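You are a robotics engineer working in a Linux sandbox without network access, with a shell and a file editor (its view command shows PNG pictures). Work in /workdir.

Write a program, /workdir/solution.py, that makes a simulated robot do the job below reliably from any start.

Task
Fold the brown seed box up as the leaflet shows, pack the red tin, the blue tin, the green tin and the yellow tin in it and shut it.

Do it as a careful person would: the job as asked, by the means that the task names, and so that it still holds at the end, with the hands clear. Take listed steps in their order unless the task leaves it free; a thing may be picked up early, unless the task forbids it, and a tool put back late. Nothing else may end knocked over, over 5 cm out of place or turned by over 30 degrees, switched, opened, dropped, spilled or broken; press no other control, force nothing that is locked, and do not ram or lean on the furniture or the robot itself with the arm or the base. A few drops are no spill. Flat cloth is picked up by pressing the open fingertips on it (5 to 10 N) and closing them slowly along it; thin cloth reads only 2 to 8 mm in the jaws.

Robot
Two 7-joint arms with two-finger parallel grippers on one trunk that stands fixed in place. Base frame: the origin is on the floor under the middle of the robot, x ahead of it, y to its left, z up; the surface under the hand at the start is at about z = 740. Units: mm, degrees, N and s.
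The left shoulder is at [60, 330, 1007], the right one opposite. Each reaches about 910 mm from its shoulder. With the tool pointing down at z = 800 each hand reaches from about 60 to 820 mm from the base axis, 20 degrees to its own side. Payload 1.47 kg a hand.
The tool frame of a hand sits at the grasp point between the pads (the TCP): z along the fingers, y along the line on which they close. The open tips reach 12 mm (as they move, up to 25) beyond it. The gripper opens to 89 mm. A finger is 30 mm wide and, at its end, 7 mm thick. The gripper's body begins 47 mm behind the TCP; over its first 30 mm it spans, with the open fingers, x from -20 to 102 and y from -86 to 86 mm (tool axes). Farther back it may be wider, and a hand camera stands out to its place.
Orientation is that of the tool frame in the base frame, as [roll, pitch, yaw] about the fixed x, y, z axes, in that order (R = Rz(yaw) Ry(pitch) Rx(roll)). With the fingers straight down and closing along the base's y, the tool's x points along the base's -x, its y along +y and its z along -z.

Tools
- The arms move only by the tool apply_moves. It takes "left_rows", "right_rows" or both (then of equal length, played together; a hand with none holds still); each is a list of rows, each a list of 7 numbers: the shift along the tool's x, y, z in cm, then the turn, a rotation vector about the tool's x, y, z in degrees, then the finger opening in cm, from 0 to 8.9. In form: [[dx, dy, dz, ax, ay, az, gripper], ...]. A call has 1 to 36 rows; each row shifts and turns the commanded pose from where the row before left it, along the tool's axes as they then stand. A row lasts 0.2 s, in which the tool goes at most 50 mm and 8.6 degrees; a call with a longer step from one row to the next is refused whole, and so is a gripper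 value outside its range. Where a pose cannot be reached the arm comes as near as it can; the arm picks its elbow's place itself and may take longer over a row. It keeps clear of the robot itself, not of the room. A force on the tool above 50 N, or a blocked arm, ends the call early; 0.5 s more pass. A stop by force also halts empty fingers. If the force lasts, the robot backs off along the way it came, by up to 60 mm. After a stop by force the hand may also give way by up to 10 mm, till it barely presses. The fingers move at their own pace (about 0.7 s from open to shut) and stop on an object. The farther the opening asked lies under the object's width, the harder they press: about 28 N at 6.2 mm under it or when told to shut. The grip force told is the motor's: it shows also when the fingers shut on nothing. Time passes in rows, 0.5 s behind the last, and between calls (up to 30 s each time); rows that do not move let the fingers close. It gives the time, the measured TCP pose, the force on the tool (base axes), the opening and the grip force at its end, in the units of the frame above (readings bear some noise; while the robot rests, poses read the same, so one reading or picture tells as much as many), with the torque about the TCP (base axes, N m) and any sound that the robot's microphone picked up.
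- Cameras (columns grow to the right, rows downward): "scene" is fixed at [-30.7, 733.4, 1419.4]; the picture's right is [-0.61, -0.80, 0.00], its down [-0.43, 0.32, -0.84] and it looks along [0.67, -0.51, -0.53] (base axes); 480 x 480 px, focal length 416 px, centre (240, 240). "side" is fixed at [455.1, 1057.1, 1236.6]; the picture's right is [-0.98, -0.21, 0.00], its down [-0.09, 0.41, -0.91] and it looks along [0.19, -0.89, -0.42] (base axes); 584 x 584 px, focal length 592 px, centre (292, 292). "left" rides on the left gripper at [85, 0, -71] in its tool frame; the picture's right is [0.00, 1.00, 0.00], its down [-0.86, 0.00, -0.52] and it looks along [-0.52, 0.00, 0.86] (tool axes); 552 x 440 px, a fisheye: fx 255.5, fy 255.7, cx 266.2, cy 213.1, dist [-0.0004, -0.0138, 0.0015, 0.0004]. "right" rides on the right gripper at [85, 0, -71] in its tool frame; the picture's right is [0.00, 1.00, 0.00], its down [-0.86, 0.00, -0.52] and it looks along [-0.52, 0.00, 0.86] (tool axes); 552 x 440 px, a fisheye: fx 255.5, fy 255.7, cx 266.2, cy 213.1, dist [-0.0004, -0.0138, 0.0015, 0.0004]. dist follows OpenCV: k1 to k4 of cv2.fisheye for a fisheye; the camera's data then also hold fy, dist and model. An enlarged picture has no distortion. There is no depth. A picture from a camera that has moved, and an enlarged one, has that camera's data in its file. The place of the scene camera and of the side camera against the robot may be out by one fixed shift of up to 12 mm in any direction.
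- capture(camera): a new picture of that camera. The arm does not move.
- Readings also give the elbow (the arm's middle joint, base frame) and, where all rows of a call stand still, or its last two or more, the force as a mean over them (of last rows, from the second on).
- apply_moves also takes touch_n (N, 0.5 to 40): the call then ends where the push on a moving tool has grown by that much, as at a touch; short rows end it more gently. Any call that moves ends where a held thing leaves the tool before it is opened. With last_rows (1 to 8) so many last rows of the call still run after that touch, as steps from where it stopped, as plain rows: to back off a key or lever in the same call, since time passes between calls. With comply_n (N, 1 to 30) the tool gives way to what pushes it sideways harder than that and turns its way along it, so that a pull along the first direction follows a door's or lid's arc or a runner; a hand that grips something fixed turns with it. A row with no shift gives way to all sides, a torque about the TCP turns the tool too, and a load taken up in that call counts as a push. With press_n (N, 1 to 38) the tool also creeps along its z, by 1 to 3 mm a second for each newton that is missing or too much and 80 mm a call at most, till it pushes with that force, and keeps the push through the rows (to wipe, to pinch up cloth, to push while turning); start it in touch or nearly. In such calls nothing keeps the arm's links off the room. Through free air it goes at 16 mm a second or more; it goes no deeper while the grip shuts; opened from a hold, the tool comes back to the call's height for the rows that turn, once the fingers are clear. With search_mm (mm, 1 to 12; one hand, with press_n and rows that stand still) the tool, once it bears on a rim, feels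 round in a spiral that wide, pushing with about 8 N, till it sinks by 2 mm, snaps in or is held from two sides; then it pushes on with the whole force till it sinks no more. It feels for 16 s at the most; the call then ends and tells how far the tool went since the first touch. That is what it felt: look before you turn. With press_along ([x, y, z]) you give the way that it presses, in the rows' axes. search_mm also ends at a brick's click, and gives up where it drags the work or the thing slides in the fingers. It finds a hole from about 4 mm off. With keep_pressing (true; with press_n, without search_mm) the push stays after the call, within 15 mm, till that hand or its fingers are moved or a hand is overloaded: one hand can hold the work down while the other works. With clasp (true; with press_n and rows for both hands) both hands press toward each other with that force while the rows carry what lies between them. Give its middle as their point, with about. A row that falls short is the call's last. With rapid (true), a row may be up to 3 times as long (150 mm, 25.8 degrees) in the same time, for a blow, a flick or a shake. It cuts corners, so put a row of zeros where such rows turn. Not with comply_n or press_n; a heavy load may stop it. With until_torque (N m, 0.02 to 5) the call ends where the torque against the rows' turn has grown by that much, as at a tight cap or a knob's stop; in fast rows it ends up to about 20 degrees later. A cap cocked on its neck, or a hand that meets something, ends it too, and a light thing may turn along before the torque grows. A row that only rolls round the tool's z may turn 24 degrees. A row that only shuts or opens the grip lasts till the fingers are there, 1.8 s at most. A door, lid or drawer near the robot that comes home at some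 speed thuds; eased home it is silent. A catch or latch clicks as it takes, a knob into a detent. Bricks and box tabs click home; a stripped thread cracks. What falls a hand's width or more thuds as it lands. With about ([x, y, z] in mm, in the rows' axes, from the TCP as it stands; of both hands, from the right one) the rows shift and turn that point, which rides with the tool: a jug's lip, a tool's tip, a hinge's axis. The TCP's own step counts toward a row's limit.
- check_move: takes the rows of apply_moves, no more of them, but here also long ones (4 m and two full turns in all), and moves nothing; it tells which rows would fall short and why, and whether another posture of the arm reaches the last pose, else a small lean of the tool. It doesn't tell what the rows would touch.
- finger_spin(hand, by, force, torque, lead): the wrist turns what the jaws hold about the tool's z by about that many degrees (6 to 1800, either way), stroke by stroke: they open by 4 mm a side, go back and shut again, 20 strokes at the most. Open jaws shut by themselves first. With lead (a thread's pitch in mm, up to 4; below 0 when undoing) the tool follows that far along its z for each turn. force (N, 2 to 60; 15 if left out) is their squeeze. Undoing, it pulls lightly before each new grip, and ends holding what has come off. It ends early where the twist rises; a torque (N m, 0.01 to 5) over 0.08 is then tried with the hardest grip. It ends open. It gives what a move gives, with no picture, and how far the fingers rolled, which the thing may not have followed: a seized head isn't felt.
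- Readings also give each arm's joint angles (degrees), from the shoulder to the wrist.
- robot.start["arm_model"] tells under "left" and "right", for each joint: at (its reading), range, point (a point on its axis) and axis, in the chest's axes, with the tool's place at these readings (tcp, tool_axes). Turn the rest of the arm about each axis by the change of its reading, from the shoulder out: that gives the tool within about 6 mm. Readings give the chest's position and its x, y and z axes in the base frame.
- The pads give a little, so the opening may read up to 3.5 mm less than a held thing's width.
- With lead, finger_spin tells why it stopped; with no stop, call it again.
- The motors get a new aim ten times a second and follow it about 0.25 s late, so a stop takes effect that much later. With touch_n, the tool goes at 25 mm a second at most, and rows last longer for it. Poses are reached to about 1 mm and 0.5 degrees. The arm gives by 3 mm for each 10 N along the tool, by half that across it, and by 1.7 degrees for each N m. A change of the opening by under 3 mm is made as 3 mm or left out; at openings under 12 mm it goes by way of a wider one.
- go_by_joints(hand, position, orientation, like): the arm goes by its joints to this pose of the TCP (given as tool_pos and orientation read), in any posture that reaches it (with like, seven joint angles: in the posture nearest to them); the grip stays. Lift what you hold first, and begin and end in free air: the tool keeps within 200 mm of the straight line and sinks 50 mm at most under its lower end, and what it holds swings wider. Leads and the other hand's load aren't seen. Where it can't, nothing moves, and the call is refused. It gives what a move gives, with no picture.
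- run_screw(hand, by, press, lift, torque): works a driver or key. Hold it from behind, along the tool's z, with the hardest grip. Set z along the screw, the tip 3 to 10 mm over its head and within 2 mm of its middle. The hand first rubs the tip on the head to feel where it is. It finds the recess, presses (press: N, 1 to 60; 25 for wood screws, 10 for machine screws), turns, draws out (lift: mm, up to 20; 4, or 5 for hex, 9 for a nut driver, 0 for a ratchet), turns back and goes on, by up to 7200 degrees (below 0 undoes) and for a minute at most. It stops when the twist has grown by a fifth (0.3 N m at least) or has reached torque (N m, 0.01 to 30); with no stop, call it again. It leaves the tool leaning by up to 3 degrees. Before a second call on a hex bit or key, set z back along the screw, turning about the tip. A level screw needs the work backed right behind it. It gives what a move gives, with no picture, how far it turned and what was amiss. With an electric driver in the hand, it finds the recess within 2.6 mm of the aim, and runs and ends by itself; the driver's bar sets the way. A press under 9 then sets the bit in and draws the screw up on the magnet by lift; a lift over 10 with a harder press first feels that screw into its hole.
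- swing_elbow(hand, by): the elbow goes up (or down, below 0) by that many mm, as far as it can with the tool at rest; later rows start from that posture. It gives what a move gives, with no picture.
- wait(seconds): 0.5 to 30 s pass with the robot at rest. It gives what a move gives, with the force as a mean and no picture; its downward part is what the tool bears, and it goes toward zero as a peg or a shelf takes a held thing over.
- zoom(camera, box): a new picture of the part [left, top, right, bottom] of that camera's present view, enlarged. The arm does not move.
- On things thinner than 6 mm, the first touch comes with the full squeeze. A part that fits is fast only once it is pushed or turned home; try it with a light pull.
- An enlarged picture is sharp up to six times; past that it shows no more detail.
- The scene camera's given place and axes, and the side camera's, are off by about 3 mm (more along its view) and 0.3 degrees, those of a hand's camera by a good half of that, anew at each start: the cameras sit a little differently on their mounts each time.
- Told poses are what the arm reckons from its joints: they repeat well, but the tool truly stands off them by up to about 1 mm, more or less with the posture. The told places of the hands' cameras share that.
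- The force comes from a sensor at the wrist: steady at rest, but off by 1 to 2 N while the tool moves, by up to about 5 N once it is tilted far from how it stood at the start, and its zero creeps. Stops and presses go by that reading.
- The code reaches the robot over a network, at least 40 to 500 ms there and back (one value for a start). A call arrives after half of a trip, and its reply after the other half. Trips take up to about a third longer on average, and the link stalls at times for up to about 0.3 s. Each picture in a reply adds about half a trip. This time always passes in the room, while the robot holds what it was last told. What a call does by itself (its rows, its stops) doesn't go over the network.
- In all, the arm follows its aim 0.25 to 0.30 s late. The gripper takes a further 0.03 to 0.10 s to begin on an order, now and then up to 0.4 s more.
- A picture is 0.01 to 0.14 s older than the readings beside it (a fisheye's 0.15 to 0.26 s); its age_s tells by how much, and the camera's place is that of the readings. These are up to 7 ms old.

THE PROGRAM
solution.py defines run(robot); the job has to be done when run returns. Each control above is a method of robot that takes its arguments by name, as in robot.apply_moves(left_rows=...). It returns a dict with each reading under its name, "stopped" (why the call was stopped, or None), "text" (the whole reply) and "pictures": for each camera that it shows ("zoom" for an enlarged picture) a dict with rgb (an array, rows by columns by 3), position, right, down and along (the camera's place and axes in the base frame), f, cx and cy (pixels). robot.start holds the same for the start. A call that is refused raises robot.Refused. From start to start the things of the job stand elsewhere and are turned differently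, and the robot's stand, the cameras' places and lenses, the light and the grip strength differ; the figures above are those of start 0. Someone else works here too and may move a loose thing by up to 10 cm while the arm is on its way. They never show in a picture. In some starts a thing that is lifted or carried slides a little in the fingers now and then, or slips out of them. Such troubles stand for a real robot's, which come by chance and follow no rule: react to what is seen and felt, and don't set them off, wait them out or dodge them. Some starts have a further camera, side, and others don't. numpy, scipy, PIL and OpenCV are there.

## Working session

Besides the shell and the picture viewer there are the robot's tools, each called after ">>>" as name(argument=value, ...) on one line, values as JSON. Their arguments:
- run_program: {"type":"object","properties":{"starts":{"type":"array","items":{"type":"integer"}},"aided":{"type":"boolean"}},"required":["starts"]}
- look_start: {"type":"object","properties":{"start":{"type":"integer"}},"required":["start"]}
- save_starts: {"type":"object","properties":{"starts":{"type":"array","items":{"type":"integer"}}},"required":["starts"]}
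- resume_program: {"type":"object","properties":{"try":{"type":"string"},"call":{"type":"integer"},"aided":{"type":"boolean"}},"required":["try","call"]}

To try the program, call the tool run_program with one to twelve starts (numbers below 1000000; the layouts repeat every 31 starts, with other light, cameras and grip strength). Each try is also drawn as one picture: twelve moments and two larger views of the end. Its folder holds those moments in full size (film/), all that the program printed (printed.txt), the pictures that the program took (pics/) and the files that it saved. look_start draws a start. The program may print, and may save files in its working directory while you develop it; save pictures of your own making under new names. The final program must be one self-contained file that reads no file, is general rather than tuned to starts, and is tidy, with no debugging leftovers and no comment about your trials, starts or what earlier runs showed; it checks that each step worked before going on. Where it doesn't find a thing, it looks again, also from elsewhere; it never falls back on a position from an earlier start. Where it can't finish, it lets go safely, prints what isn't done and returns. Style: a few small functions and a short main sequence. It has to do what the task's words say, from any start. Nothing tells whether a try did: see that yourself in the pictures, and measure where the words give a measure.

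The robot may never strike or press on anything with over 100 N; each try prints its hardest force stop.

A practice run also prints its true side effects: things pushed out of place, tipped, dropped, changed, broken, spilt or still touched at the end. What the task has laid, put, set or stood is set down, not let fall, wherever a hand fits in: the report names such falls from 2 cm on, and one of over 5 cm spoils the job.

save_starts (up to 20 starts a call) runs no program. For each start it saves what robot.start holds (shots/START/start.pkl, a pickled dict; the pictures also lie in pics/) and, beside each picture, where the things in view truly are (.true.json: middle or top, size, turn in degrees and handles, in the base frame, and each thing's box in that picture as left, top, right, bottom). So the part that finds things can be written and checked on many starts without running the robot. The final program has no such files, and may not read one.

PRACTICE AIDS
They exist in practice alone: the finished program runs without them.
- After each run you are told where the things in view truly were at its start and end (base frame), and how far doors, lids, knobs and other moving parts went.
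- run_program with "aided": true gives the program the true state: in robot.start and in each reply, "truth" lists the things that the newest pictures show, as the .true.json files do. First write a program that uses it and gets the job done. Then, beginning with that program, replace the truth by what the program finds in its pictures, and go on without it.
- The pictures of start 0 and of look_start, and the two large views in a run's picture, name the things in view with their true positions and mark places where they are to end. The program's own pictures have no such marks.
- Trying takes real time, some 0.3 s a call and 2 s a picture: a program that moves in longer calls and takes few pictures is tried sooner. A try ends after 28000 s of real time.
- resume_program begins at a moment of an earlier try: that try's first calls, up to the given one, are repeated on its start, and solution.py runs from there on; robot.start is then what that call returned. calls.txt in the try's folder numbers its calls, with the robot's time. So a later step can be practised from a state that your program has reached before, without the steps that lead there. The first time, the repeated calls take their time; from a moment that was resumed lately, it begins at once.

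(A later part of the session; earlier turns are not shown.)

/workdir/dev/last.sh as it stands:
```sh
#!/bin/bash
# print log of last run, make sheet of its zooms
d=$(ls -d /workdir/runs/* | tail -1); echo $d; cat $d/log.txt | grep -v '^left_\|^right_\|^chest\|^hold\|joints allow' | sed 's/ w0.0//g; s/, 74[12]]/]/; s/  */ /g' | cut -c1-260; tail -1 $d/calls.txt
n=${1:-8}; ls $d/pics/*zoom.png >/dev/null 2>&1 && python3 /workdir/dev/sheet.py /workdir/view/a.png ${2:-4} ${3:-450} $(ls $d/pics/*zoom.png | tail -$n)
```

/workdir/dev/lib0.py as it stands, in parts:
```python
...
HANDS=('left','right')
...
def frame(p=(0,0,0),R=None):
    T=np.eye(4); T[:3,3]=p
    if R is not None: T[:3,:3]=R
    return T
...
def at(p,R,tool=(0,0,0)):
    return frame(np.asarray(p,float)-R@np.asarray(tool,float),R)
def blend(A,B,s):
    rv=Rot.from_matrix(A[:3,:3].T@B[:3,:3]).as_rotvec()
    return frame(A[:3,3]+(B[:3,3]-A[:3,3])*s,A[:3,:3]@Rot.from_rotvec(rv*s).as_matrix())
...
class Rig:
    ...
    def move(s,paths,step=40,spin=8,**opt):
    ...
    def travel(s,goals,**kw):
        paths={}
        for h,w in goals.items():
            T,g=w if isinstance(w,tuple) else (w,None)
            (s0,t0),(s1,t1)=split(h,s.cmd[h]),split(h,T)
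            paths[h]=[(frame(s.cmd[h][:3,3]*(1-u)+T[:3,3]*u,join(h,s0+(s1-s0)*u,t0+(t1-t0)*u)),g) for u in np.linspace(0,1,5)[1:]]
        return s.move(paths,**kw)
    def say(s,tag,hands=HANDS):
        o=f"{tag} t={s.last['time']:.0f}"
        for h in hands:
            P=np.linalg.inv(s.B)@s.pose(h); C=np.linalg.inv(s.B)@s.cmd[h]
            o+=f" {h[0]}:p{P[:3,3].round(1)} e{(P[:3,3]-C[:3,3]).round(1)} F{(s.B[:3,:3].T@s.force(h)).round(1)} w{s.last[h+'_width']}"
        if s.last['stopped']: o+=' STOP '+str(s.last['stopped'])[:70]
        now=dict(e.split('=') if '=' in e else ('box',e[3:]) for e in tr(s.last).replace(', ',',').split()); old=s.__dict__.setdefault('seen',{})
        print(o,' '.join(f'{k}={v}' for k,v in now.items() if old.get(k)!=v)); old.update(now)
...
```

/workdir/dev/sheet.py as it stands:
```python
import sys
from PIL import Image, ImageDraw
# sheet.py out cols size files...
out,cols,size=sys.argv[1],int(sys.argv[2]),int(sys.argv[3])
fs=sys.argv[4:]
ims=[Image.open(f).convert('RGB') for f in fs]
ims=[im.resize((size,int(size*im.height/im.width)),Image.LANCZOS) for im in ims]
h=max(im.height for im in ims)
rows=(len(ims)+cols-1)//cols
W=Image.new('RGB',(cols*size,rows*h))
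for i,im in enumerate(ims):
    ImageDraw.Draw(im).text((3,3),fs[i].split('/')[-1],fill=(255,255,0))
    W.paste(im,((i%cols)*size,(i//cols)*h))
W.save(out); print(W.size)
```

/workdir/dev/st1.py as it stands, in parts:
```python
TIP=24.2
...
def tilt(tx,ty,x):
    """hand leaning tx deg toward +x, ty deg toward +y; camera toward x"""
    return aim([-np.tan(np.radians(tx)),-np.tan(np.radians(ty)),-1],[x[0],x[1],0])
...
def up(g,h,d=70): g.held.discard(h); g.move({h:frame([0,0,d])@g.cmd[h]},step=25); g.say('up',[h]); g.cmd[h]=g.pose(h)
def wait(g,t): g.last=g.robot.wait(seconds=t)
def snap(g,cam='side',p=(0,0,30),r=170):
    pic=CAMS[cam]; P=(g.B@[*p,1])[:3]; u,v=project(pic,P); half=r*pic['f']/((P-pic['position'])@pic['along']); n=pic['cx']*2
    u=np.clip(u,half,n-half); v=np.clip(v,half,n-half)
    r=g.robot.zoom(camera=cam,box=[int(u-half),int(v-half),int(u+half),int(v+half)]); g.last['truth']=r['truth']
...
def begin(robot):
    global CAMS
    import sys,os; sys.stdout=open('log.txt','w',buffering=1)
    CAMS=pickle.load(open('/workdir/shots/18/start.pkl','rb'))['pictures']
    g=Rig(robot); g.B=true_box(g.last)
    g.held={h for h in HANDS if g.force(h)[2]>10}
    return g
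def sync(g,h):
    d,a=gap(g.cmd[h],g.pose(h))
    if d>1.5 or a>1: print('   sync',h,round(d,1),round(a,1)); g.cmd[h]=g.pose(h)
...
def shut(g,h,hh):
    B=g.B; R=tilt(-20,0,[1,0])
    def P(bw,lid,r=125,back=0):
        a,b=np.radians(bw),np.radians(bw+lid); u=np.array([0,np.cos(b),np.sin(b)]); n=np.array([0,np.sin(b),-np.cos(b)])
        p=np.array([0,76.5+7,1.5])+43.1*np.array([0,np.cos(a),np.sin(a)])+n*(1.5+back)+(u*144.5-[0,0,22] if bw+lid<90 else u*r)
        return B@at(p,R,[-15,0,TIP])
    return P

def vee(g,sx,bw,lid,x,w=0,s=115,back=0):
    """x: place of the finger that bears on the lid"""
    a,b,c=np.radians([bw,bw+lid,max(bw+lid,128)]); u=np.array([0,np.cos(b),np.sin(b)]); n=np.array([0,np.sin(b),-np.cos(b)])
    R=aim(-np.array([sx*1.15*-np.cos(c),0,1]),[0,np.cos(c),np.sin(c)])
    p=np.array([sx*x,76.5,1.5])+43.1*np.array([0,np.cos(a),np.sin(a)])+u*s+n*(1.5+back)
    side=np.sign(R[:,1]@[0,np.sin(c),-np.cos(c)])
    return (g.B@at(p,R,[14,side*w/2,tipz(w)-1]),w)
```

```bash
cd /workdir; dev/last.sh 6 3 480 | grep -v '^up\|^lift\|^grip\|^set\|^flap\|^back\|^right\|^left'
cat > dev/e1.py <<'EOF'
def run(robot):
    g=begin(robot); h='right'; B=g.B
    SX={'left':1,'right':-1}
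    def both(*ps,**kw): g.move({h:[vee(g,SX[h],*p) for p in ps]+[None] for h in HANDS},**kw)
    def S(): snap(g,'scene',p=(0,20,70),r=110)
    P=shut(g,h,'left')
    g.travel({h:(frame([0,0,80])@P(35,0,back=10),0)}); sync(g,h)
    g.move({h:P(35,0,back=10)})
    R=tilt(20,-15,[0,-1])
    g.travel({'left':(B@at([35,-73,90],R,[-8,0,TIP]),0)}); sync(g,'left')
    for z in (47,40): g.move({'left':[B@at([35,-73,z],R,[-8,0,TIP]),None]},step=15)
    g.held.add('left')
    g.move({h:[P(t,0) for t in range(40,91,10)]+[P(90,t) for t in (10,20,30,35)]},step=15); g.say('swept')
    g.move({h:[vee(g,-1,90,36,10,0),vee(g,-1,90,36,70,0)]+[vee(g,-1,90,38,70,w) for w in (12,20,27,33)]},step=10); g.say('corner'); S()
    up(g,'left',40); g.travel({'left':vee(g,1,90,38,130,33,115,20)}); sync(g,'left')
    both((90,38,70,33),step=15); g.say('both'); S(); print(g.last['left_joint angles'],g.last['right_joint angles'])
    for x in (62,56,52): both((90,38,x,33),step=4); g.say(f'in{x}')
    S()
    for t in (45,52,58,64): both((90,t,52,33),step=6); g.say(f'lid{t}')
    S()
EOF
cat dev/lib0.py dev/st1.py dev/e1.py > solution.py
```

```text
/workdir/runs/041_start18
ear t=294 r:p[-60.3 50. 42.2] e[0.8 1. 0.8] F[ 2.6 0.1 -0.1] LBE=172
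free t=296 r:p[-42.6 62.1 88.1] e[-0.6 1. -0.3] F[-0.2 -0.1 -0.4] LBE=93
ear t=316 l:p[60.3 49.5 41.2] e[-0.8 0.5 -0.2] F[-2.2 0.1 -0.1] RBE=172
free t=318 l:p[42.5 61.9 88. ] e[ 0.5 0.8 -0.4] F[-0.3 0.1 0.1] RBE=92
wing t=342 l:p[ 90.5 189.6 41.9] e[ 2.3 -0.4 0.4] F[ 4.2 -0.3 1.5] box=[533,171,742],90,0 RW=116
free t=344 l:p[130.9 190.6 31.3] e[0.3 0.6 0.1] F[-0.3 0.2 0.1] RW=59
wing t=369 r:p[-87.9 188.3 40.9] e[-2.4 -1.7 -0.5] F[-4.3 0.2 2.4] box=[533,169,742],89,0 LW=110
free t=371 r:p[-131. 190.8 30.3] e[-0.4 0.8 -0.9] F[ 0.4 -0.2 -0.4] LW=56
under t=376 r:p[-76.7 291.4 -13.4] e[1. 0.8 0.1] F[ 0. -0.3 -0.3] 
free t=401 r:p[ -3.7 286.9 54.2] e[ 0.4 -0.8 1.1] F[ 0. -0.4 -0.4] FL=84
under t=422 r:p[-93.8 243.8 -18.4] e[-0. 0.3 -0.4] F[-0.2 -0.1 -0.3] 
free t=439 r:p[-152.3 218.9 82. ] e[0.4 0.4 0.1] F[ 0. -0.2 -0.3] box=[536,166,741],87,0 LW=56 BW=42
packed t=515 l:p[229.2 86.1 190.4] e[-0.6 -0.5 -0.2] F[-0.5 -0. 0.3] r:p[-271. 79.7 189.6] e[0. 0. 0.] F[-0. 0.3 -0.4] w54.4 
226 515.2 s zoom
(1440, 480)
```

>>> resume_program(try="041_start18", call=226, aided=true)

```text
start 18: the program ran to its end; ended at 554 s after 21 calls; force stops 0; side effects: swap box lid is still touched; swap box left dust is still touched; swap box flap is still touched; picture: runs/042_start18/film.png
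truly, at the start (base frame, mm): brown seed box middle [543.0, 171.0, 741.0], turned -94.0 degrees; tin middle [543.0, -95.0, 758.0], turned -81.0 degrees; brown seed box inside top [545.0, 171.0, 743.0], turned -94.0 degrees; tin middle [573.0, -174.0, 758.0], turned -72.0 degrees; tin middle [622.0, -66.0, 758.0], turned -63.0 degrees; tin middle [651.0, -144.0, 758.0], turned -54.0 degrees; tin board middle [597.0, -120.0, 745.0], turned -69.0 degrees; brown seed box wall top middle [420.0, 180.0, 741.0], turned to -0.0 degrees (shut 90.0, open 0.0); brown seed box front wall middle [445.0, 179.0, 741.0], turned to -0.0 degrees (shut 90.0, open 0.0); brown seed box inner wall middle [396.0, 182.0, 741.0], turned to 0.0 degrees (shut 90.0, open 0.0); brown seed box left front ear middle [451.0, 281.0, 741.0], turned to -0.0 degrees (shut 90.0, open 0.0); brown seed box right front ear middle [435.0, 76.0, 741.0], turned to -0.0 degrees (shut 90.0, open 0.0); brown seed box left side middle [551.0, 274.0, 741.0], turned to 0.0 degrees (shut 90.0, open 0.0); brown seed box right side middle [535.0, 68.0, 741.0], turned to 0.0 degrees (shut 90.0, open 0.0); brown seed box back wall middle [641.0, 163.0, 741.0], turned to -0.0 degrees (shut 90.0, open 0.0); brown seed box left back ear middle [648.0, 266.0, 741.0], turned to 0.0 degrees (shut 90.0, open 0.0)
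truly, at the end (base frame, mm): brown seed box middle [545.0, 182.0, 741.0], turned 133.0 degrees; tin middle [542.0, 223.0, 755.0], turned -43.0 degrees; brown seed box inside top [544.0, 181.0, 743.0], turned 133.0 degrees; tin middle [498.0, 190.0, 755.0], turned -35.0 degrees; tin middle [586.0, 168.0, 755.0], turned -25.0 degrees; tin middle [542.0, 134.0, 755.0], turned -16.0 degrees; brown seed box left lid wing middle [588.0, 105.0, 836.0], turned to 56.3 degrees (shut 90.0, open 0.0); brown seed box lid flap middle [561.0, 197.0, 886.0], turned to 98.1 degrees (shut 90.0, open 0.0); brown seed box wall top middle [599.0, 232.0, 785.0], turned to 88.3 degrees (shut 90.0, open 0.0); brown seed box right front ear middle [562.0, 272.0, 763.0], turned to 89.5 degrees (shut 90.0, open 0.0); brown seed box left back ear middle [531.0, 92.0, 763.0], turned to 92.6 degrees (shut 90.0, open 0.0); brown seed box lid middle [521.0, 160.0, 842.0], turned to 36.5 degrees (shut 90.0, open 0.0); brown seed box right lid wing middle [473.0, 231.0, 835.0], turned to 63.1 degrees (shut 90.0, open 0.0); brown seed box inner wall middle [596.0, 230.0, 764.0], turned to 90.7 degrees (shut 90.0, open 0.0); brown seed box front wall middle [602.0, 234.0, 763.0], turned to 89.3 degrees (shut 90.0, open 0.0); brown seed box left side middle [600.0, 122.0, 763.0], turned to 89.9 degrees (shut 90.0, open 0.0)
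truly, parts that move: brown seed box wall top turns from 90 (shut) to 0 (open) degrees: -0 at the start, -0 to 88.3 on the way, 88.3 at the end; brown seed box front wall turns from 90 (shut) to 0 (open) degrees: -0 at the start, -0 to 89.3 on the way, 89.3 at the end; brown seed box inner wall turns from 90 (shut) to 0 (open) degrees: 0 at the start, 0 to 90.7 on the way, 90.7 at the end; brown seed box left front ear turns from 90 (shut) to 0 (open) degrees: -0 at the start, -0 to -0 on the way, -0 at the end; brown seed box right front ear turns from 90 (shut) to 0 (open) degrees: -0 at the start, -0 to 89.5 on the way, 89.5 at the end; brown seed box left side turns from 90 (shut) to 0 (open) degrees: 0 at the start, 0 to 90.1 on the way, 89.9 at the end; brown seed box right side turns from 90 (shut) to 0 (open) degrees: 0 at the start, 0 to 90 on the way, 89.9 at the end; brown seed box back wall turns from 90 (shut) to 0 (open) degrees: -0 at the start, -0.2 to 86.9 on the way, 79.6 at the end
```

```bash
cd /workdir; dev/last.sh 4 4 400
```

```text
/workdir/runs/042_start18
swept t=532 l:p[ 42.5 -89.1 66.9] e[ 0.2 -2.4 6.7] F[-0.3 0.7 11.2] r:p[ 6.2 12.7 176.2] e[ 0.4 -0.3 0.5] F[0. 1.2 0.1] box=[535,166,742],88,0 FL=85 RFE=90 WT=88 FW=89 IW=91 LID=33 RS=90 RW=59 LW=56 LS=90
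corner t=536 l:p[ 42.5 -88.9 66.8] e[ 0.2 -2.2 6.6] F[-0.2 1.2 11.6] r:p[-101.7 8.5 143.4] e[-0.4 0.2 0.5] F[-0.3 0.6 0.2] w32.3 LW=58 FL=84 LID=38
up t=538 l:p[ 43.1 -86.5 99.7] e[ 0.7 0.2 -0.5] F[-0.2 0.3 -0.4] box=[535,166,741],88,0 LW=60 LID=37
both t=542 l:p[102.2 7.2 143.8] e[ 0.9 -1.2 0.9] F[ 2.5 -0.3 2.1] w32.6 r:p[-102.6 7.8 142.5] e[-1.3 -0.5 -0.4] F[-2.4 -0.3 -0.9] w32.6 box=[549,164,741],112,0 LW=58 RW=83 LID=33 LBE=93 BW=81
[-8.5, 12.1, 1.8, 120.2, 39.8, 61.5, -70.7] [17.5, 21.7, 18.8, 112.9, 42.9, 31.2, -34.0]
in62 t=544 l:p[ 95. 7.2 143.8] e[ 1.7 -1.1 0.9] F[3.5 0.1 2. ] w32.6 r:p[-95.7 7.1 142.9] e[-2.5 -1.2 -0. ] F[-4.1 -0.6 -1.3] w33.3 box=[548,170,741],114,0 LW=67 RW=104 LID=34 BW=80
in56 t=546 l:p[ 89.4 7.3 143.8] e[ 2.2 -1. 0.9] F[3.5 0.5 2.2] w32.6 r:p[-90.7 6.1 142.7] e[-3.5 -2.3 -0.2] F[-4.4 -1.2 -1.1] w33.3 box=[546,174,742],116,0 LW=73 RW=118
in52 t=547 l:p[ 83.1 7.6 143. ] e[-0.1 -0.8 0.1] F[-0.1 -0. -0.3] w32.6 r:p[-83.4 8.2 144.1] e[-0.2 -0.1 1.2] F[-0.8 0.2 0. ] w32.3 box=[546,188,741],120,0 LW=59 RW=63 FL=85 LID=29
lid45 t=549 l:p[ 83.8 -1.3 132.4] e[ 0.3 -0.6 0.6] F[ 0.5 -0.6 -0.2] w32.6 r:p[-83.6 -0.3 132.6] e[-0.1 0.4 0.8] F[-1.5 1.4 1.2] w32.6 box=[547,186,741],123,0 LW=56 FL=88 LID=30
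lid52 t=551 l:p[ 84.6 -9.5 120.3] e[ 1.1 -1. 0.4] F[ 0.8 -0.4 -0.2] w32.6 r:p[-83.9 -8.6 120.8] e[-0.4 -0.1 0.9] F[-1.9 0.9 0.8] w32.3 box=[548,183,741],126,0 FL=90
lid58 t=552 l:p[ 84.3 -14.7 109.6] e[ 1. -0.7 0.4] F[ 2.1 -0.1 -0.8] w32.6 r:p[-83.4 -15.1 112.4] e[-0.1 -1.1 3.2] F[-2.2 1.1 3.5] w32.6 box=[547,182,742],129,0 LW=57 FL=96 LID=31
lid64 t=554 l:p[ 83.1 -19.7 98.6] e[ 0.1 -1.2 0.4] F[ 0.9 -0.5 -0.5] w32.6 r:p[-82.9 -18.8 101.1] e[ 0.1 -0.3 2.9] F[-2.8 1.1 3.8] w32.6 box=[545,182,741],133,0 LW=56 FL=98 LID=36
247 554.1 s zoom
(1600, 400)
```

View /workdir/view/a.png

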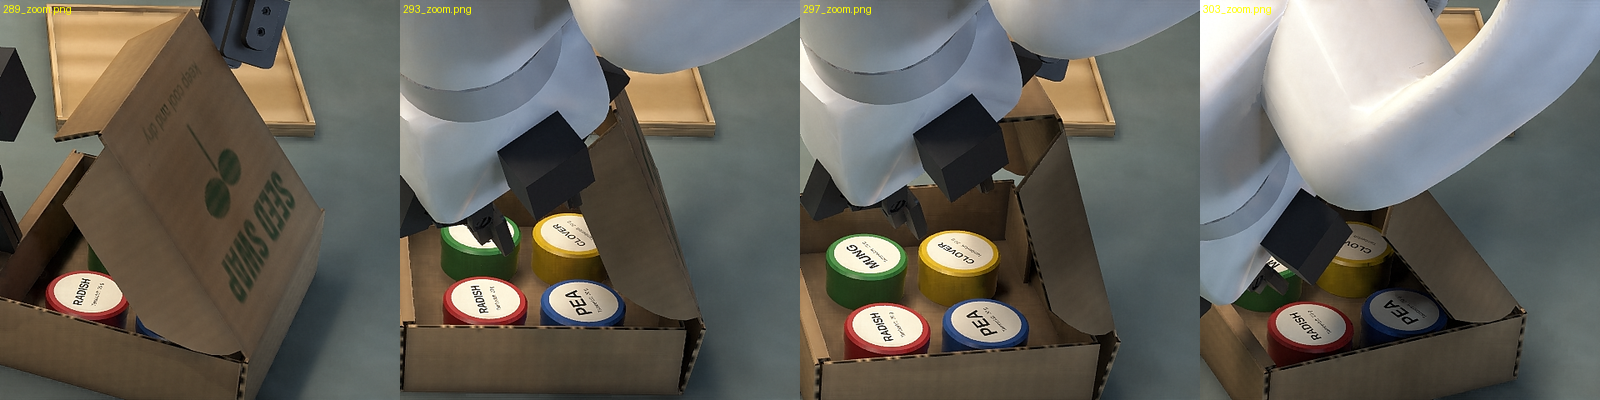

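```bash
cd /workdir; awk '$2>530 && $2<543' runs/042_start18/calls.txt | tr '\n' ';'
cat > dev/e1.py <<'EOF'
def run(robot):
    g=begin(robot); h='right'; B=g.B
    def S(): snap(g,'side',p=(0,20,70),r=150)
    for i in range(2): wait(g,3); g.say('wait',[h])
    A=g.cmd['left']; T,w=vee(g,1,90,38,130,33,115,20)
    for u in (.25,.5,.75,1):
        g.move({'left':(blend(A,T,u),w)}); g.say(f'way{u}'); S()
EOF
cat dev/lib0.py dev/st1.py dev/e1.py > solution.py
```

```text
232 531.7 s apply_moves;233 536.0 s apply_moves;234 536.3 s zoom;235 537.7 s apply_moves;236 540.2 s apply_moves;237 542.3 s apply_moves;238 542.6 s zoom;
```

>>> resume_program(try="042_start18", call=235, aided=true)

```text
start 18: the program ran to its end; ended at 553 s after 10 calls; force stops 0; side effects: swap box lid is still touched; picture: runs/043_start18/film.png
truly, at the start (base frame, mm): brown seed box middle [543.0, 171.0, 741.0], turned -94.0 degrees; tin middle [543.0, -95.0, 758.0], turned -81.0 degrees; brown seed box inside top [545.0, 171.0, 743.0], turned -94.0 degrees; tin middle [573.0, -174.0, 758.0], turned -72.0 degrees; tin middle [622.0, -66.0, 758.0], turned -63.0 degrees; tin middle [651.0, -144.0, 758.0], turned -54.0 degrees; tin board middle [597.0, -120.0, 745.0], turned -69.0 degrees; brown seed box wall top middle [420.0, 180.0, 741.0], turned to -0.0 degrees (shut 90.0, open 0.0); brown seed box front wall middle [445.0, 179.0, 741.0], turned to -0.0 degrees (shut 90.0, open 0.0); brown seed box inner wall middle [396.0, 182.0, 741.0], turned to 0.0 degrees (shut 90.0, open 0.0); brown seed box left front ear middle [451.0, 281.0, 741.0], turned to -0.0 degrees (shut 90.0, open 0.0); brown seed box right front ear middle [435.0, 76.0, 741.0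], turned to -0.0 degrees (shut 90.0, open 0.0); brown seed box left side middle [551.0, 274.0, 741.0], turned to 0.0 degrees (shut 90.0, open 0.0); brown seed box right side middle [535.0, 68.0, 741.0], turned to 0.0 degrees (shut 90.0, open 0.0); brown seed box back wall middle [641.0, 163.0, 741.0], turned to -0.0 degrees (shut 90.0, open 0.0); brown seed box left back ear middle [648.0, 266.0, 741.0], turned to 0.0 degrees (shut 90.0, open 0.0)
truly, at the end (base frame, mm): brown seed box middle [542.0, 179.0, 741.0], turned 103.0 degrees; tin middle [560.0, 217.0, 755.0], turned -70.0 degrees; brown seed box inside top [540.0, 178.0, 743.0], turned 103.0 degrees; tin middle [507.0, 207.0, 755.0], turned -61.0 degrees; tin middle [573.0, 149.0, 755.0], turned -52.0 degrees; tin middle [521.0, 139.0, 755.0], turned -42.0 degrees; brown seed box left lid wing middle [528.0, 87.0, 845.0], turned to 55.9 degrees (shut 90.0, open 0.0); brown seed box right lid wing middle [487.0, 257.0, 846.0], turned to 46.7 degrees (shut 90.0, open 0.0); brown seed box lid middle [496.0, 168.0, 849.0], turned to 29.0 degrees (shut 90.0, open 0.0); brown seed box lid flap middle [542.0, 179.0, 907.0], turned to 84.6 degrees (shut 90.0, open 0.0); brown seed box left side middle [560.0, 99.0, 763.0], turned to 89.9 degrees (shut 90.0, open 0.0); brown seed box left back ear middle [484.0, 107.0, 763.0], turned to 92.8 degrees (shut 90.0, open 0.0); brown seed box right side middle [523.0, 258.0, 763.0], turned to 89.9 degrees (shut 90.0, open 0.0); brown seed box back wall middle [466.0, 161.0, 763.0], turned to 87.1 degrees (shut 90.0, open 0.0); brown seed box right back ear middle [458.0, 218.0, 763.0], turned to 91.0 degrees (shut 90.0, open 0.0); brown seed box wall top middle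 [613.0, 195.0, 785.0], turned to 88.3 degrees (shut 90.0, open 0.0)
truly, parts that move: brown seed box wall top turns from 90 (shut) to 0 (open) degrees: -0 at the start, -0 to 88.3 on the way, 88.3 at the end; brown seed box front wall turns from 90 (shut) to 0 (open) degrees: -0 at the start, -0 to 89.3 on the way, 89.3 at the end; brown seed box inner wall turns from 90 (shut) to 0 (open) degrees: 0 at the start, 0 to 90.7 on the way, 90.7 at the end; brown seed box left front ear turns from 90 (shut) to 0 (open) degrees: -0 at the start, -0 to -0 on the way, -0 at the end; brown seed box right front ear turns from 90 (shut) to 0 (open) degrees: -0 at the start, -0 to -0 on the way, -0 at the end; brown seed box left side turns from 90 (shut) to 0 (open) degrees: 0 at the start, 0 to 89.9 on the way, 89.9 at the end; brown seed box right side turns from 90 (shut) to 0 (open) degrees: 0 at the start, 0 to 89.9 on the way, 89.9 at the end; brown seed box back wall turns from 90 (shut) to 0 (open) degrees: -0 at the start, -0 to 90.7 on the way, 87.1 at the end
```

```bash
cd /workdir; dev/last.sh 4 4 400
```

```text
/workdir/runs/043_start18
wait t=542 r:p[-101.1 11.3 143.3] e[-0.1 -0. 0. ] F[-0.1 0.6 0.2] w32.3 box=[535,166,741],88,0 LW=60 WT=88 FW=89 FL=84 IW=91 LID=37 RW=59 LS=90 RS=90 LBE=93
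wait t=545 r:p[-101.1 11.3 143.3] e[-0.1 -0. 0. ] F[-0.1 0.6 0.2] w32.3 
way0.25 t=547 l:p[ 70.6 -59.3 113.9] e[-0.8 -0.6 0.3] F[-0.2 -0.1 -0.1] w32.6 r:p[-101. 11.2 143.3] e[ 0. -0.1 0. ] F[-0.5 0.6 0.2] w32.6 box=[536,167,741],88,0 LID=36
way0.5 t=548 l:p[101.6 -31.7 127.2] e[ 0.2 -0.6 -0.3] F[-0.3 -0.1 -0.3] w32.6 r:p[-101.2 11. 143.3] e[-0.3 -0.3 0. ] F[-0.2 0.6 0.2] w32.6 box=[535,168,741],91,0 LW=56 FL=85 LID=35
way0.75 t=550 l:p[131.1 -4.1 141.6] e[-0.2 -0.6 0.3] F[-0.3 0.1 -0.3] w32.6 r:p[-100.8 11.4 143.7] e[0.2 0.1 0.4] F[ 0.1 0.6 -0.3] w32.3 box=[540,177,741],102,0 RW=47 LID=30 BW=88 RBE=91
way1 t=552 l:p[161.4 22.8 155.4] e[ 0.2 -1.2 0.2] F[-0.3 0.3 -0.6] w32.6 r:p[-101.4 11.2 143.8] e[-0.4 -0.1 0.5] F[-0.4 0.6 -0.2] w32.3 box=[542,179,741],103,0 LID=29 BW=87
245 552.4 s zoom
(1600, 400)
```

View /workdir/view/a.png

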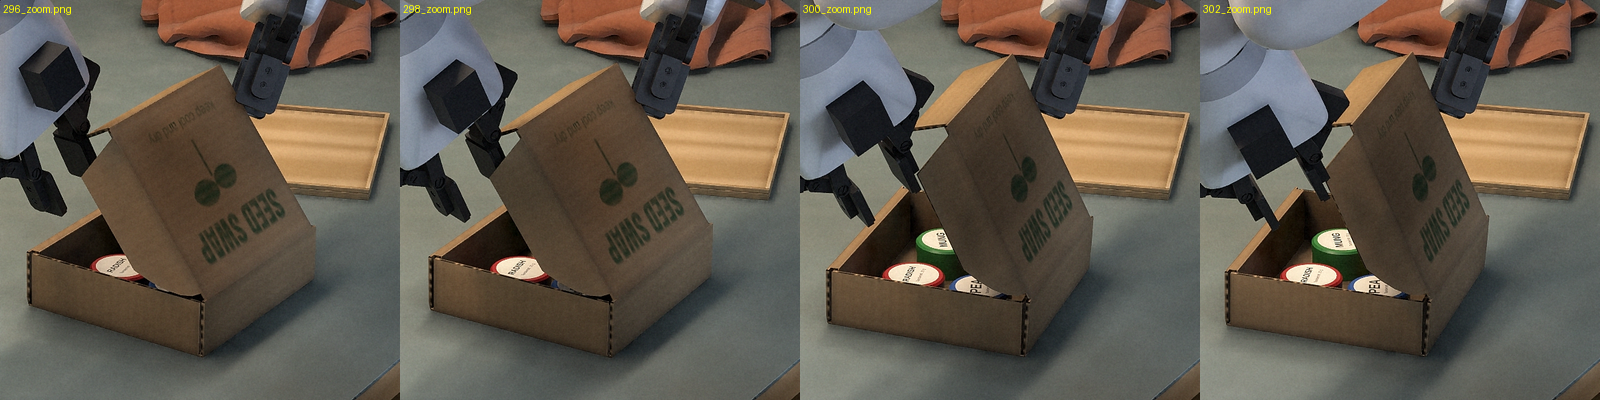

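```bash
cd /workdir
cat > dev/e1.py <<'EOF'
def run(robot):
    g=begin(robot); h='right'; B=g.B
    SX={'left':1,'right':-1}
    def both(*ps,**kw): g.move({h:[vee(g,SX[h],*p) for p in ps]+[None] for h in HANDS},**kw)
    def S(): snap(g,'side',p=(0,0,60),r=130)
    T,w=vee(g,1,90,38,135,33,115,8)
    g.move({'left':frame([10,125,0])@g.cmd['left']}); g.travel({'left':(T,w)}); sync(g,'left')
    g.move({'left':vee(g,1,90,38,70,33,115,8)},step=15)
    both((90,38,70,33),step=15); g.say('both'); S()
    for x in (62,56,52): both((90,38,x,33),step=4); g.say(f'in{x}')
    S()
    for t in (45,52,58,64): both((90,t,52,33),step=6); g.say(f'lid{t}')
    S()
    both((90,64,70,33),(90,64,110,33,115,30),step=6); g.say('off'); wait(g,5); S(); g.say('off')
EOF
cat dev/lib0.py dev/st1.py dev/e1.py > solution.py
```

```text
(no output)
```

>>> resume_program(try="042_start18", call=235, aided=true)

```text
start 18: the program ran to its end; ended at 567 s after 17 calls; force stops 0; side effects: none; picture: runs/044_start18/film.png
truly, at the start (base frame, mm): brown seed box middle [543.0, 171.0, 741.0], turned -94.0 degrees; tin middle [543.0, -95.0, 758.0], turned -81.0 degrees; brown seed box inside top [545.0, 171.0, 743.0], turned -94.0 degrees; tin middle [573.0, -174.0, 758.0], turned -72.0 degrees; tin middle [622.0, -66.0, 758.0], turned -63.0 degrees; tin middle [651.0, -144.0, 758.0], turned -54.0 degrees; tin board middle [597.0, -120.0, 745.0], turned -69.0 degrees; brown seed box wall top middle [420.0, 180.0, 741.0], turned to -0.0 degrees (shut 90.0, open 0.0); brown seed box front wall middle [445.0, 179.0, 741.0], turned to -0.0 degrees (shut 90.0, open 0.0); brown seed box inner wall middle [396.0, 182.0, 741.0], turned to 0.0 degrees (shut 90.0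, open 0.0); brown seed box left front ear middle [451.0, 281.0, 741.0], turned to -0.0 degrees (shut 90.0, open 0.0); brown seed box right front ear middle [435.0, 76.0, 741.0], turned to -0.0 degrees (shut 90.0, open 0.0); brown seed box left side middle [551.0, 274.0, 741.0], turned to 0.0 degrees (shut 90.0, open 0.0); brown seed box right side middle [535.0, 68.0, 741.0], turned to 0.0 degrees (shut 90.0, open 0.0); brown seed box back wall middle [641.0, 163.0, 741.0], turned to -0.0 degrees (shut 90.0, open 0.0); brown seed box left back ear middle [648.0, 266.0, 741.0], turned to 0.0 degrees (shut 90.0, open 0.0)
truly, at the end (base frame, mm): brown seed box middle [538.0, 165.0, 741.0], turned 88.0 degrees; tin middle [566.0, 198.0, 755.0], turned -84.0 degrees; tin middle [512.0, 200.0, 755.0], turned -75.0 degrees; tin middle [562.0, 130.0, 755.0], turned -66.0 degrees; tin middle [509.0, 132.0, 755.0], turned -57.0 degrees; brown seed box left lid wing middle [533.0, 87.0, 803.0], turned to 87.4 degrees (shut 90.0, open 0.0); brown seed box right lid wing middle [539.0, 243.0, 803.0], turned to 87.4 degrees (shut 90.0, open 0.0); brown seed box left side middle [535.0, 84.0, 763.0], turned to 89.9 degrees (shut 90.0, open 0.0); brown seed box right side middle [541.0, 247.0, 763.0], turned to 89.9 degrees (shut 90.0, open 0.0); brown seed box lid middle [526.0, 165.0, 817.0], turned to 62.6 degrees (shut 90.0, open 0.0); brown seed box left front ear middle [610.0, 108.0, 763.0], turned to 89.5 degrees (shut 90.0, open 0.0); brown seed box left back ear middle [464.0, 111.0, 763.0], turned to 92.9 degrees (shut 90.0, open 0.0); brown seed box right back ear middle [468.0, 225.0, 763.0], turned to 91.1 degrees (shut 90.0, open 0.0); brown seed box lid flap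 middle [599.0, 163.0, 834.0], turned to 84.5 degrees (shut 90.0, open 0.0); brown seed box wall top middle [612.0, 162.0, 785.0], turned to 88.3 degrees (shut 90.0, open 0.0); brown seed box inner wall middle [608.0, 162.0, 764.0], turned to 90.7 degrees (shut 90.0, open 0.0)
truly, parts that move: brown seed box wall top turns from 90 (shut) to 0 (open) degrees: -0 at the start, -0 to 88.3 on the way, 88.3 at the end; brown seed box front wall turns from 90 (shut) to 0 (open) degrees: -0 at the start, -0 to 89.3 on the way, 89.3 at the end; brown seed box inner wall turns from 90 (shut) to 0 (open) degrees: 0 at the start, 0 to 90.7 on the way, 90.7 at the end; brown seed box left front ear turns from 90 (shut) to 0 (open) degrees: -0 at the start, -0 to 89.5 on the way, 89.5 at the end; brown seed box right front ear turns from 90 (shut) to 0 (open) degrees: -0 at the start, -0 to -0 on the way, -0 at the end; brown seed box left side turns from 90 (shut) to 0 (open) degrees: 0 at the start, 0 to 89.9 on the way, 89.9 at the end; brown seed box right side turns from 90 (shut) to 0 (open) degrees: 0 at the start, 0 to 89.9 on the way, 89.9 at the end; brown seed box back wall turns from 90 (shut) to 0 (open) degrees: -0 at the start, -0 to 90.6 on the way, 90.6 at the end
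```

```bash
cd /workdir; dev/last.sh 4 4 400
```

```text
/workdir/runs/044_start18
both t=545 l:p[102.3 7.7 142.7] e[ 1. -0.7 -0.2] F[0.3 0.3 0.4] w32.6 r:p[-101.1 7.6 143.6] e[ 0.1 -0.7 0.7] F[-0.3 0.1 -0.3] w32.3 box=[537,167,741],88,0 RW=61 LW=59 FL=84 LID=37 RS=90 LS=90 LBE=93 WT=88 BW=91 IW=91 FW=89
in62 t=547 l:p[ 94.3 7.3 143.4] e[ 1.1 -1. 0.5] F[ 2. -0.6 0. ] w33.3 r:p[-94.4 8.4 142.8] e[-1.1 0.1 -0.1] F[-2.5 0.4 0. ] w33.3 box=[538,167,741],88,0 LW=72 RW=78 RBE=91
in56 t=548 l:p[ 89.2 7.1 143.3] e[ 2. -1.2 0.4] F[ 3. -0.1 0.1] w33.7 r:p[-88.8 7.7 143. ] e[-1.6 -0.6 0.1] F[-3.4 0.1 0. ] w33.3 box=[538,168,741],89,0 LW=82 RW=91 LID=36
in52 t=550 l:p[ 85.7 6.9 143.3] e[ 2.5 -1.4 0.4] F[3.9 0.2 0.3] w33.3 r:p[-85.2 7.1 142.8] e[-2. -1.2 -0.1] F[-3.9 0.1 -0.2] w33.3 box=[539,169,741],89,0 LW=87 RW=102
lid45 t=552 l:p[ 85.3 -1.7 132.1] e[ 1.8 -1. 0.3] F[ 2.7 -0.3 0.8] w33.3 r:p[-84.4 -1.2 132.3] e[-0.9 -0.5 0.5] F[-2.6 0.1 0.2] w33.3 LW=89 RW=103 LID=43
lid52 t=553 l:p[ 85.3 -9.4 120.4] e[ 1.8 -1. 0.5] F[ 2.5 0.1 -0.4] w33.7 r:p[-84.1 -9. 120.6] e[-0.7 -0.6 0.7] F[-3. 0.2 0.8] w33.3 box=[538,169,741],89,0 LW=90 LID=50
lid58 t=555 l:p[ 84.8 -14.5 109.5] e[ 1.5 -0.5 0.3] F[2.5 0.7 0.2] w33.7 r:p[-84. -14.3 109.6] e[-0.7 -0.3 0.4] F[-3.1 -0.1 0.3] w33.3 box=[538,168,741],89,0 LID=57
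lid64 t=557 l:p[ 84.5 -19.9 98.4] e[ 1.6 -1.4 0.2] F[ 2.8 0.3 -0.3] w33.7 r:p[-83.9 -19. 98.8] e[-0.9 -0.6 0.6] F[-3.5 0.2 0.5] w33.3 LID=63
off t=560 l:p[141.7 -6.8 125.9] e[ 0.7 -1.5 0.7] F[-0.2 -0.1 -0.7] w32.6 r:p[-141.1 -5.4 125.3] e[-0.1 -0.1 0.1] F[ 0.3 0.1 -0.8] w32.3 box=[538,165,741],88,0 LW=87 RW=87
off t=566 l:p[141.5 -6.7 125.8] e[ 0.5 -1.4 0.6] F[-0.3 -0.2 -0.6] w32.6 r:p[-141. -5.5 125.5] e[ 0. -0.2 0.3] F[-0. 0.1 -0.6] w32.3 
252 566.6 s zoom
(1600, 400)
```

View /workdir/view/a.png

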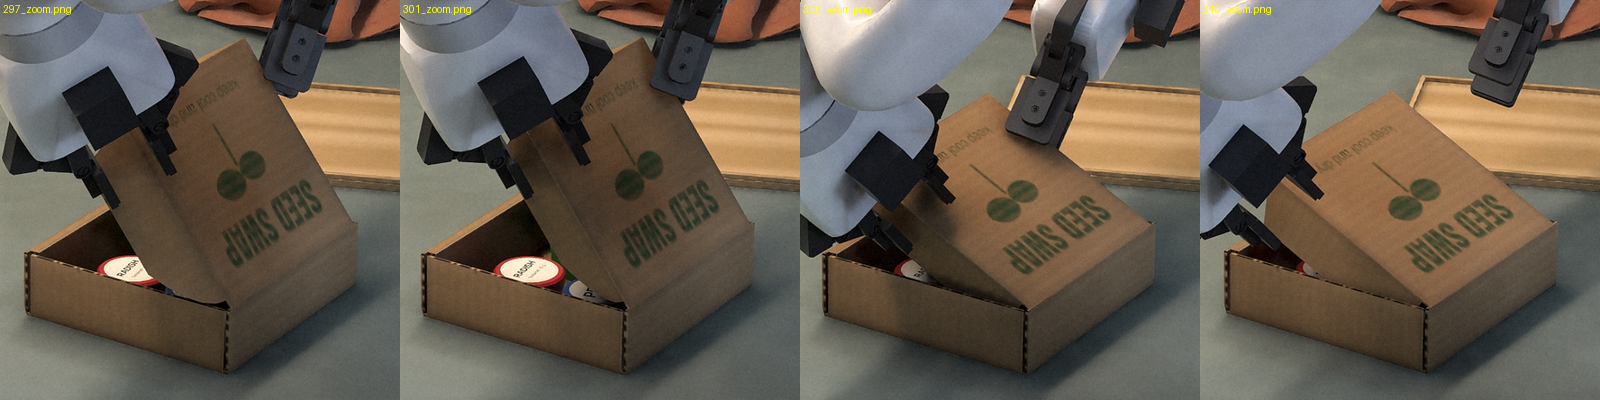

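```bash
cd /workdir; cp dev/e1.py dev/e_vee.py
cat > dev/e1.py <<'EOF'
def run(robot):
    g=begin(robot); h='right'; B=g.B
    def S(): snap(g,'side',p=(0,0,50),r=130)
    P0=shut(g,h,'left')
    def P(t,back=0): return B@frame([-15,0,0])@np.linalg.inv(B)@P0(90,t,110,back)
    R=tilt(20,-10,[0,-1])
    def K(y,z=53,x=20): return (B@at([x,y,z],R,[-15,0,TIP]),0)
    g.travel({'left':K(-105,70,130),h:(P(62,40),0)}); sync(g,'left'); sync(g,h)
    g.move({'left':K(-95),h:P(62,5)},step=15)
    g.move({h:P(70)},step=6); g.say('lid70')
    g.move({'left':K(-63.5)},step=6); g.say('tuck'); S()
    for t in (75,80): g.move({h:P(t)},step=6); g.say(f'lid{t}')
    S()
    g.move({'left':K(-95)},step=10)
    for t in (85,88,90,91.5): g.move({h:[P(t),None]},step=6); g.say(f'lid{t}',[h])
    g.move({h:P(90,60),'left':K(-100,90,150)},step=15); S(); g.say('off',[h])
    for i in range(6): wait(g,30); g.say('later',[h])
    S()
EOF
cat dev/lib0.py dev/st1.py dev/e1.py > solution.py
```

```text
(no output)
```

>>> resume_program(try="044_start18", call=252, aided=true)

```text
start 18: the program ran to its end; ended at 776 s after 22 calls; force stops 0; side effects: none; picture: runs/045_start18/film.png
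truly, at the start (base frame, mm): brown seed box middle [543.0, 171.0, 741.0], turned -94.0 degrees; tin middle [543.0, -95.0, 758.0], turned -81.0 degrees; brown seed box inside top [545.0, 171.0, 743.0], turned -94.0 degrees; tin middle [573.0, -174.0, 758.0], turned -72.0 degrees; tin middle [622.0, -66.0, 758.0], turned -63.0 degrees; tin middle [651.0, -144.0, 758.0], turned -54.0 degrees; tin board middle [597.0, -120.0, 745.0], turned -69.0 degrees; brown seed box wall top middle [420.0, 180.0, 741.0], turned to -0.0 degrees (shut 90.0, open 0.0); brown seed box front wall middle [445.0, 179.0, 741.0], turned to -0.0 degrees (shut 90.0, open 0.0); brown seed box inner wall middle [396.0, 182.0, 741.0], turned to 0.0 degrees (shut 90.0, open 0.0); brown seed box left front ear middle [451.0, 281.0, 741.0], turned to -0.0 degrees (shut 90.0, open 0.0); brown seed box right front ear middle [435.0, 76.0, 741.0], turned to -0.0 degrees (shut 90.0, open 0.0); brown seed box left side middle [551.0, 274.0, 741.0], turned to 0.0 degrees (shut 90.0, open 0.0); brown seed box right side middle [535.0, 68.0, 741.0], turned to 0.0 degrees (shut 90.0, open 0.0); brown seed box back wall middle [641.0, 163.0, 741.0], turned to -0.0 degrees (shut 90.0, open 0.0); brown seed box left back ear middle [648.0, 266.0, 741.0], turned to 0.0 degrees (shut 90.0, open 0.0)
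truly, at the end (base frame, mm): brown seed box middle [539.0, 165.0, 741.0], turned 88.0 degrees; tin middle [566.0, 198.0, 755.0], turned -84.0 degrees; brown seed box inside top [537.0, 165.0, 743.0], turned 88.0 degrees; tin middle [512.0, 200.0, 755.0], turned -75.0 degrees; tin middle [563.0, 130.0, 755.0], turned -66.0 degrees; tin middle [510.0, 132.0, 755.0], turned -57.0 degrees; brown seed box lid middle [534.0, 165.0, 783.0], turned to 90.3 degrees (shut 90.0, open 0.0); brown seed box wall top middle [612.0, 163.0, 785.0], turned to 88.3 degrees (shut 90.0, open 0.0); brown seed box lid flap middle [605.0, 163.0, 765.0], turned to 90.0 degrees (shut 90.0, open 0.0); brown seed box inner wall middle [608.0, 163.0, 764.0], turned to 90.7 degrees (shut 90.0, open 0.0); brown seed box front wall middle [615.0, 163.0, 763.0], turned to 89.3 degrees (shut 90.0, open 0.0); brown seed box left lid wing middle [534.0, 87.0, 767.0], turned to 87.5 degrees (shut 90.0, open 0.0); brown seed box left side middle [536.0, 84.0, 763.0], turned to 89.9 degrees (shut 90.0, open 0.0); brown seed box right lid wing middle [539.0, 243.0, 767.0], turned to 87.5 degrees (shut 90.0, open 0.0); brown seed box right side middle [541.0, 247.0, 763.0], turned to 89.9 degrees (shut 90.0, open 0.0); brown seed box back wall middle [462.0, 167.0, 763.0], turned to 90.6 degrees (shut 90.0, open 0.0)
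truly, parts that move: brown seed box wall top turns from 90 (shut) to 0 (open) degrees: -0 at the start, -0 to 88.3 on the way, 88.3 at the end; brown seed box front wall turns from 90 (shut) to 0 (open) degrees: -0 at the start, -0 to 89.3 on the way, 89.3 at the end; brown seed box inner wall turns from 90 (shut) to 0 (open) degrees: 0 at the start, 0 to 90.7 on the way, 90.7 at the end; brown seed box left front ear turns from 90 (shut) to 0 (open) degrees: -0 at the start, -0 to -0 on the way, -0 at the end; brown seed box right front ear turns from 90 (shut) to 0 (open) degrees: -0 at the start, -0 to -0 on the way, -0 at the end; brown seed box left side turns from 90 (shut) to 0 (open) degrees: 0 at the start, 0 to 89.9 on the way, 89.9 at the end; brown seed box right side turns from 90 (shut) to 0 (open) degrees: 0 at the start, 0 to 89.9 on the way, 89.9 at the end; brown seed box back wall turns from 90 (shut) to 0 (open) degrees: -0 at the start, -0 to 90.7 on the way, 90.6 at the end
```

```bash
cd /workdir; dev/last.sh 4 4 400
```

```text
/workdir/runs/045_start18
lid70 t=574 l:p[ 27.5 -114.1 73. ] e[ 0.2 -0.4 -0.1] F[-0.1 -0. -0.3] r:p[ -9.5 -19.8 111.8] e[-0.3 -0.5 0.3] F[0.3 1.2 1.2] box=[539,165,741],88,0 LID=68 FL=84 WT=88 FW=89 IW=91 LW=87 RW=87 LS=90 RS=90 BW=91
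tuck t=576 l:p[ 27.5 -82.3 73.2] e[ 0.2 -0. 0.1] F[ 0.4 -0.9 -0.7] r:p[ -9.5 -19.8 111.9] e[-0.3 -0.5 0.4] F[0.3 0.8 0.6] FL=102 LID=69
lid75 t=578 l:p[ 27.3 -82.6 72.9] e[-0. -0.3 -0.2] F[-0.2 -0.7 -0.7] r:p[ -9.3 -23. 103.8] e[-0.1 -0.7 1.4] F[1.1 0.1 2.3] FL=106 LID=73 LBE=93
lid80 t=579 l:p[ 27.5 -82.8 72.7] e[ 0.2 -0.5 -0.4] F[ 0.1 -1.3 -1.1] r:p[ -9.4 -24.8 94.4] e[-0.3 -0.3 1.4] F[0.8 0.9 2.8] FL=107 LID=78
lid85 t=583 r:p[ -9.6 -26.6 84.2] e[-0.4 -0.6 0.6] F[0.2 0. 1.6] LID=84 FL=95 LW=88 RW=88
lid88 t=584 r:p[ -9.9 -26.5 78. ] e[-0.7 -0.1 0.2] F[-0.3 -0. 1.1] LID=87 FL=93
lid90 t=586 r:p[ -9.8 -26.8 74.4] e[-0.6 -0.3 0.4] F[ 0.4 -0.4 1.1] LID=89 FL=91
lid91.5 t=587 r:p[ -9.9 -26.6 72.4] e[-0.7 -0.1 1.3] F[ 0.2 -0.1 2.2] LID=90 FL=90
off t=590 r:p[ -9.2 -27.5 134.2] e[-0.1 -1. 0.2] F[ 0.2 0. -0.5] 
later t=621 r:p[ -9.2 -27.5 134.3] e[-0.1 -1. 0.3] F[ 0.2 0.1 -0.4] 
later t=652 r:p[ -9.1 -27.5 134.3] e[ 0. -1. 0.3] F[ 0.2 0.2 -0.5] 
later t=682 r:p[ -9.1 -27.4 134.3] e[ 0. -0.9 0.3] F[ 0.1 0.1 -0.6] 
later t=713 r:p[ -9.2 -27.5 134.3] e[-0.1 -1. 0.3] F[ 0.1 0.1 -0.5] 
later t=744 r:p[ -9.1 -27.5 134.3] e[ 0. -1. 0.3] F[ 0.1 0.2 -0.6] 
later t=775 r:p[ -9.2 -27.5 134.3] e[-0.1 -1. 0.3] F[ 0.3 0.1 -0.6] 
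274 775.3 s zoom
(1600, 400)
```

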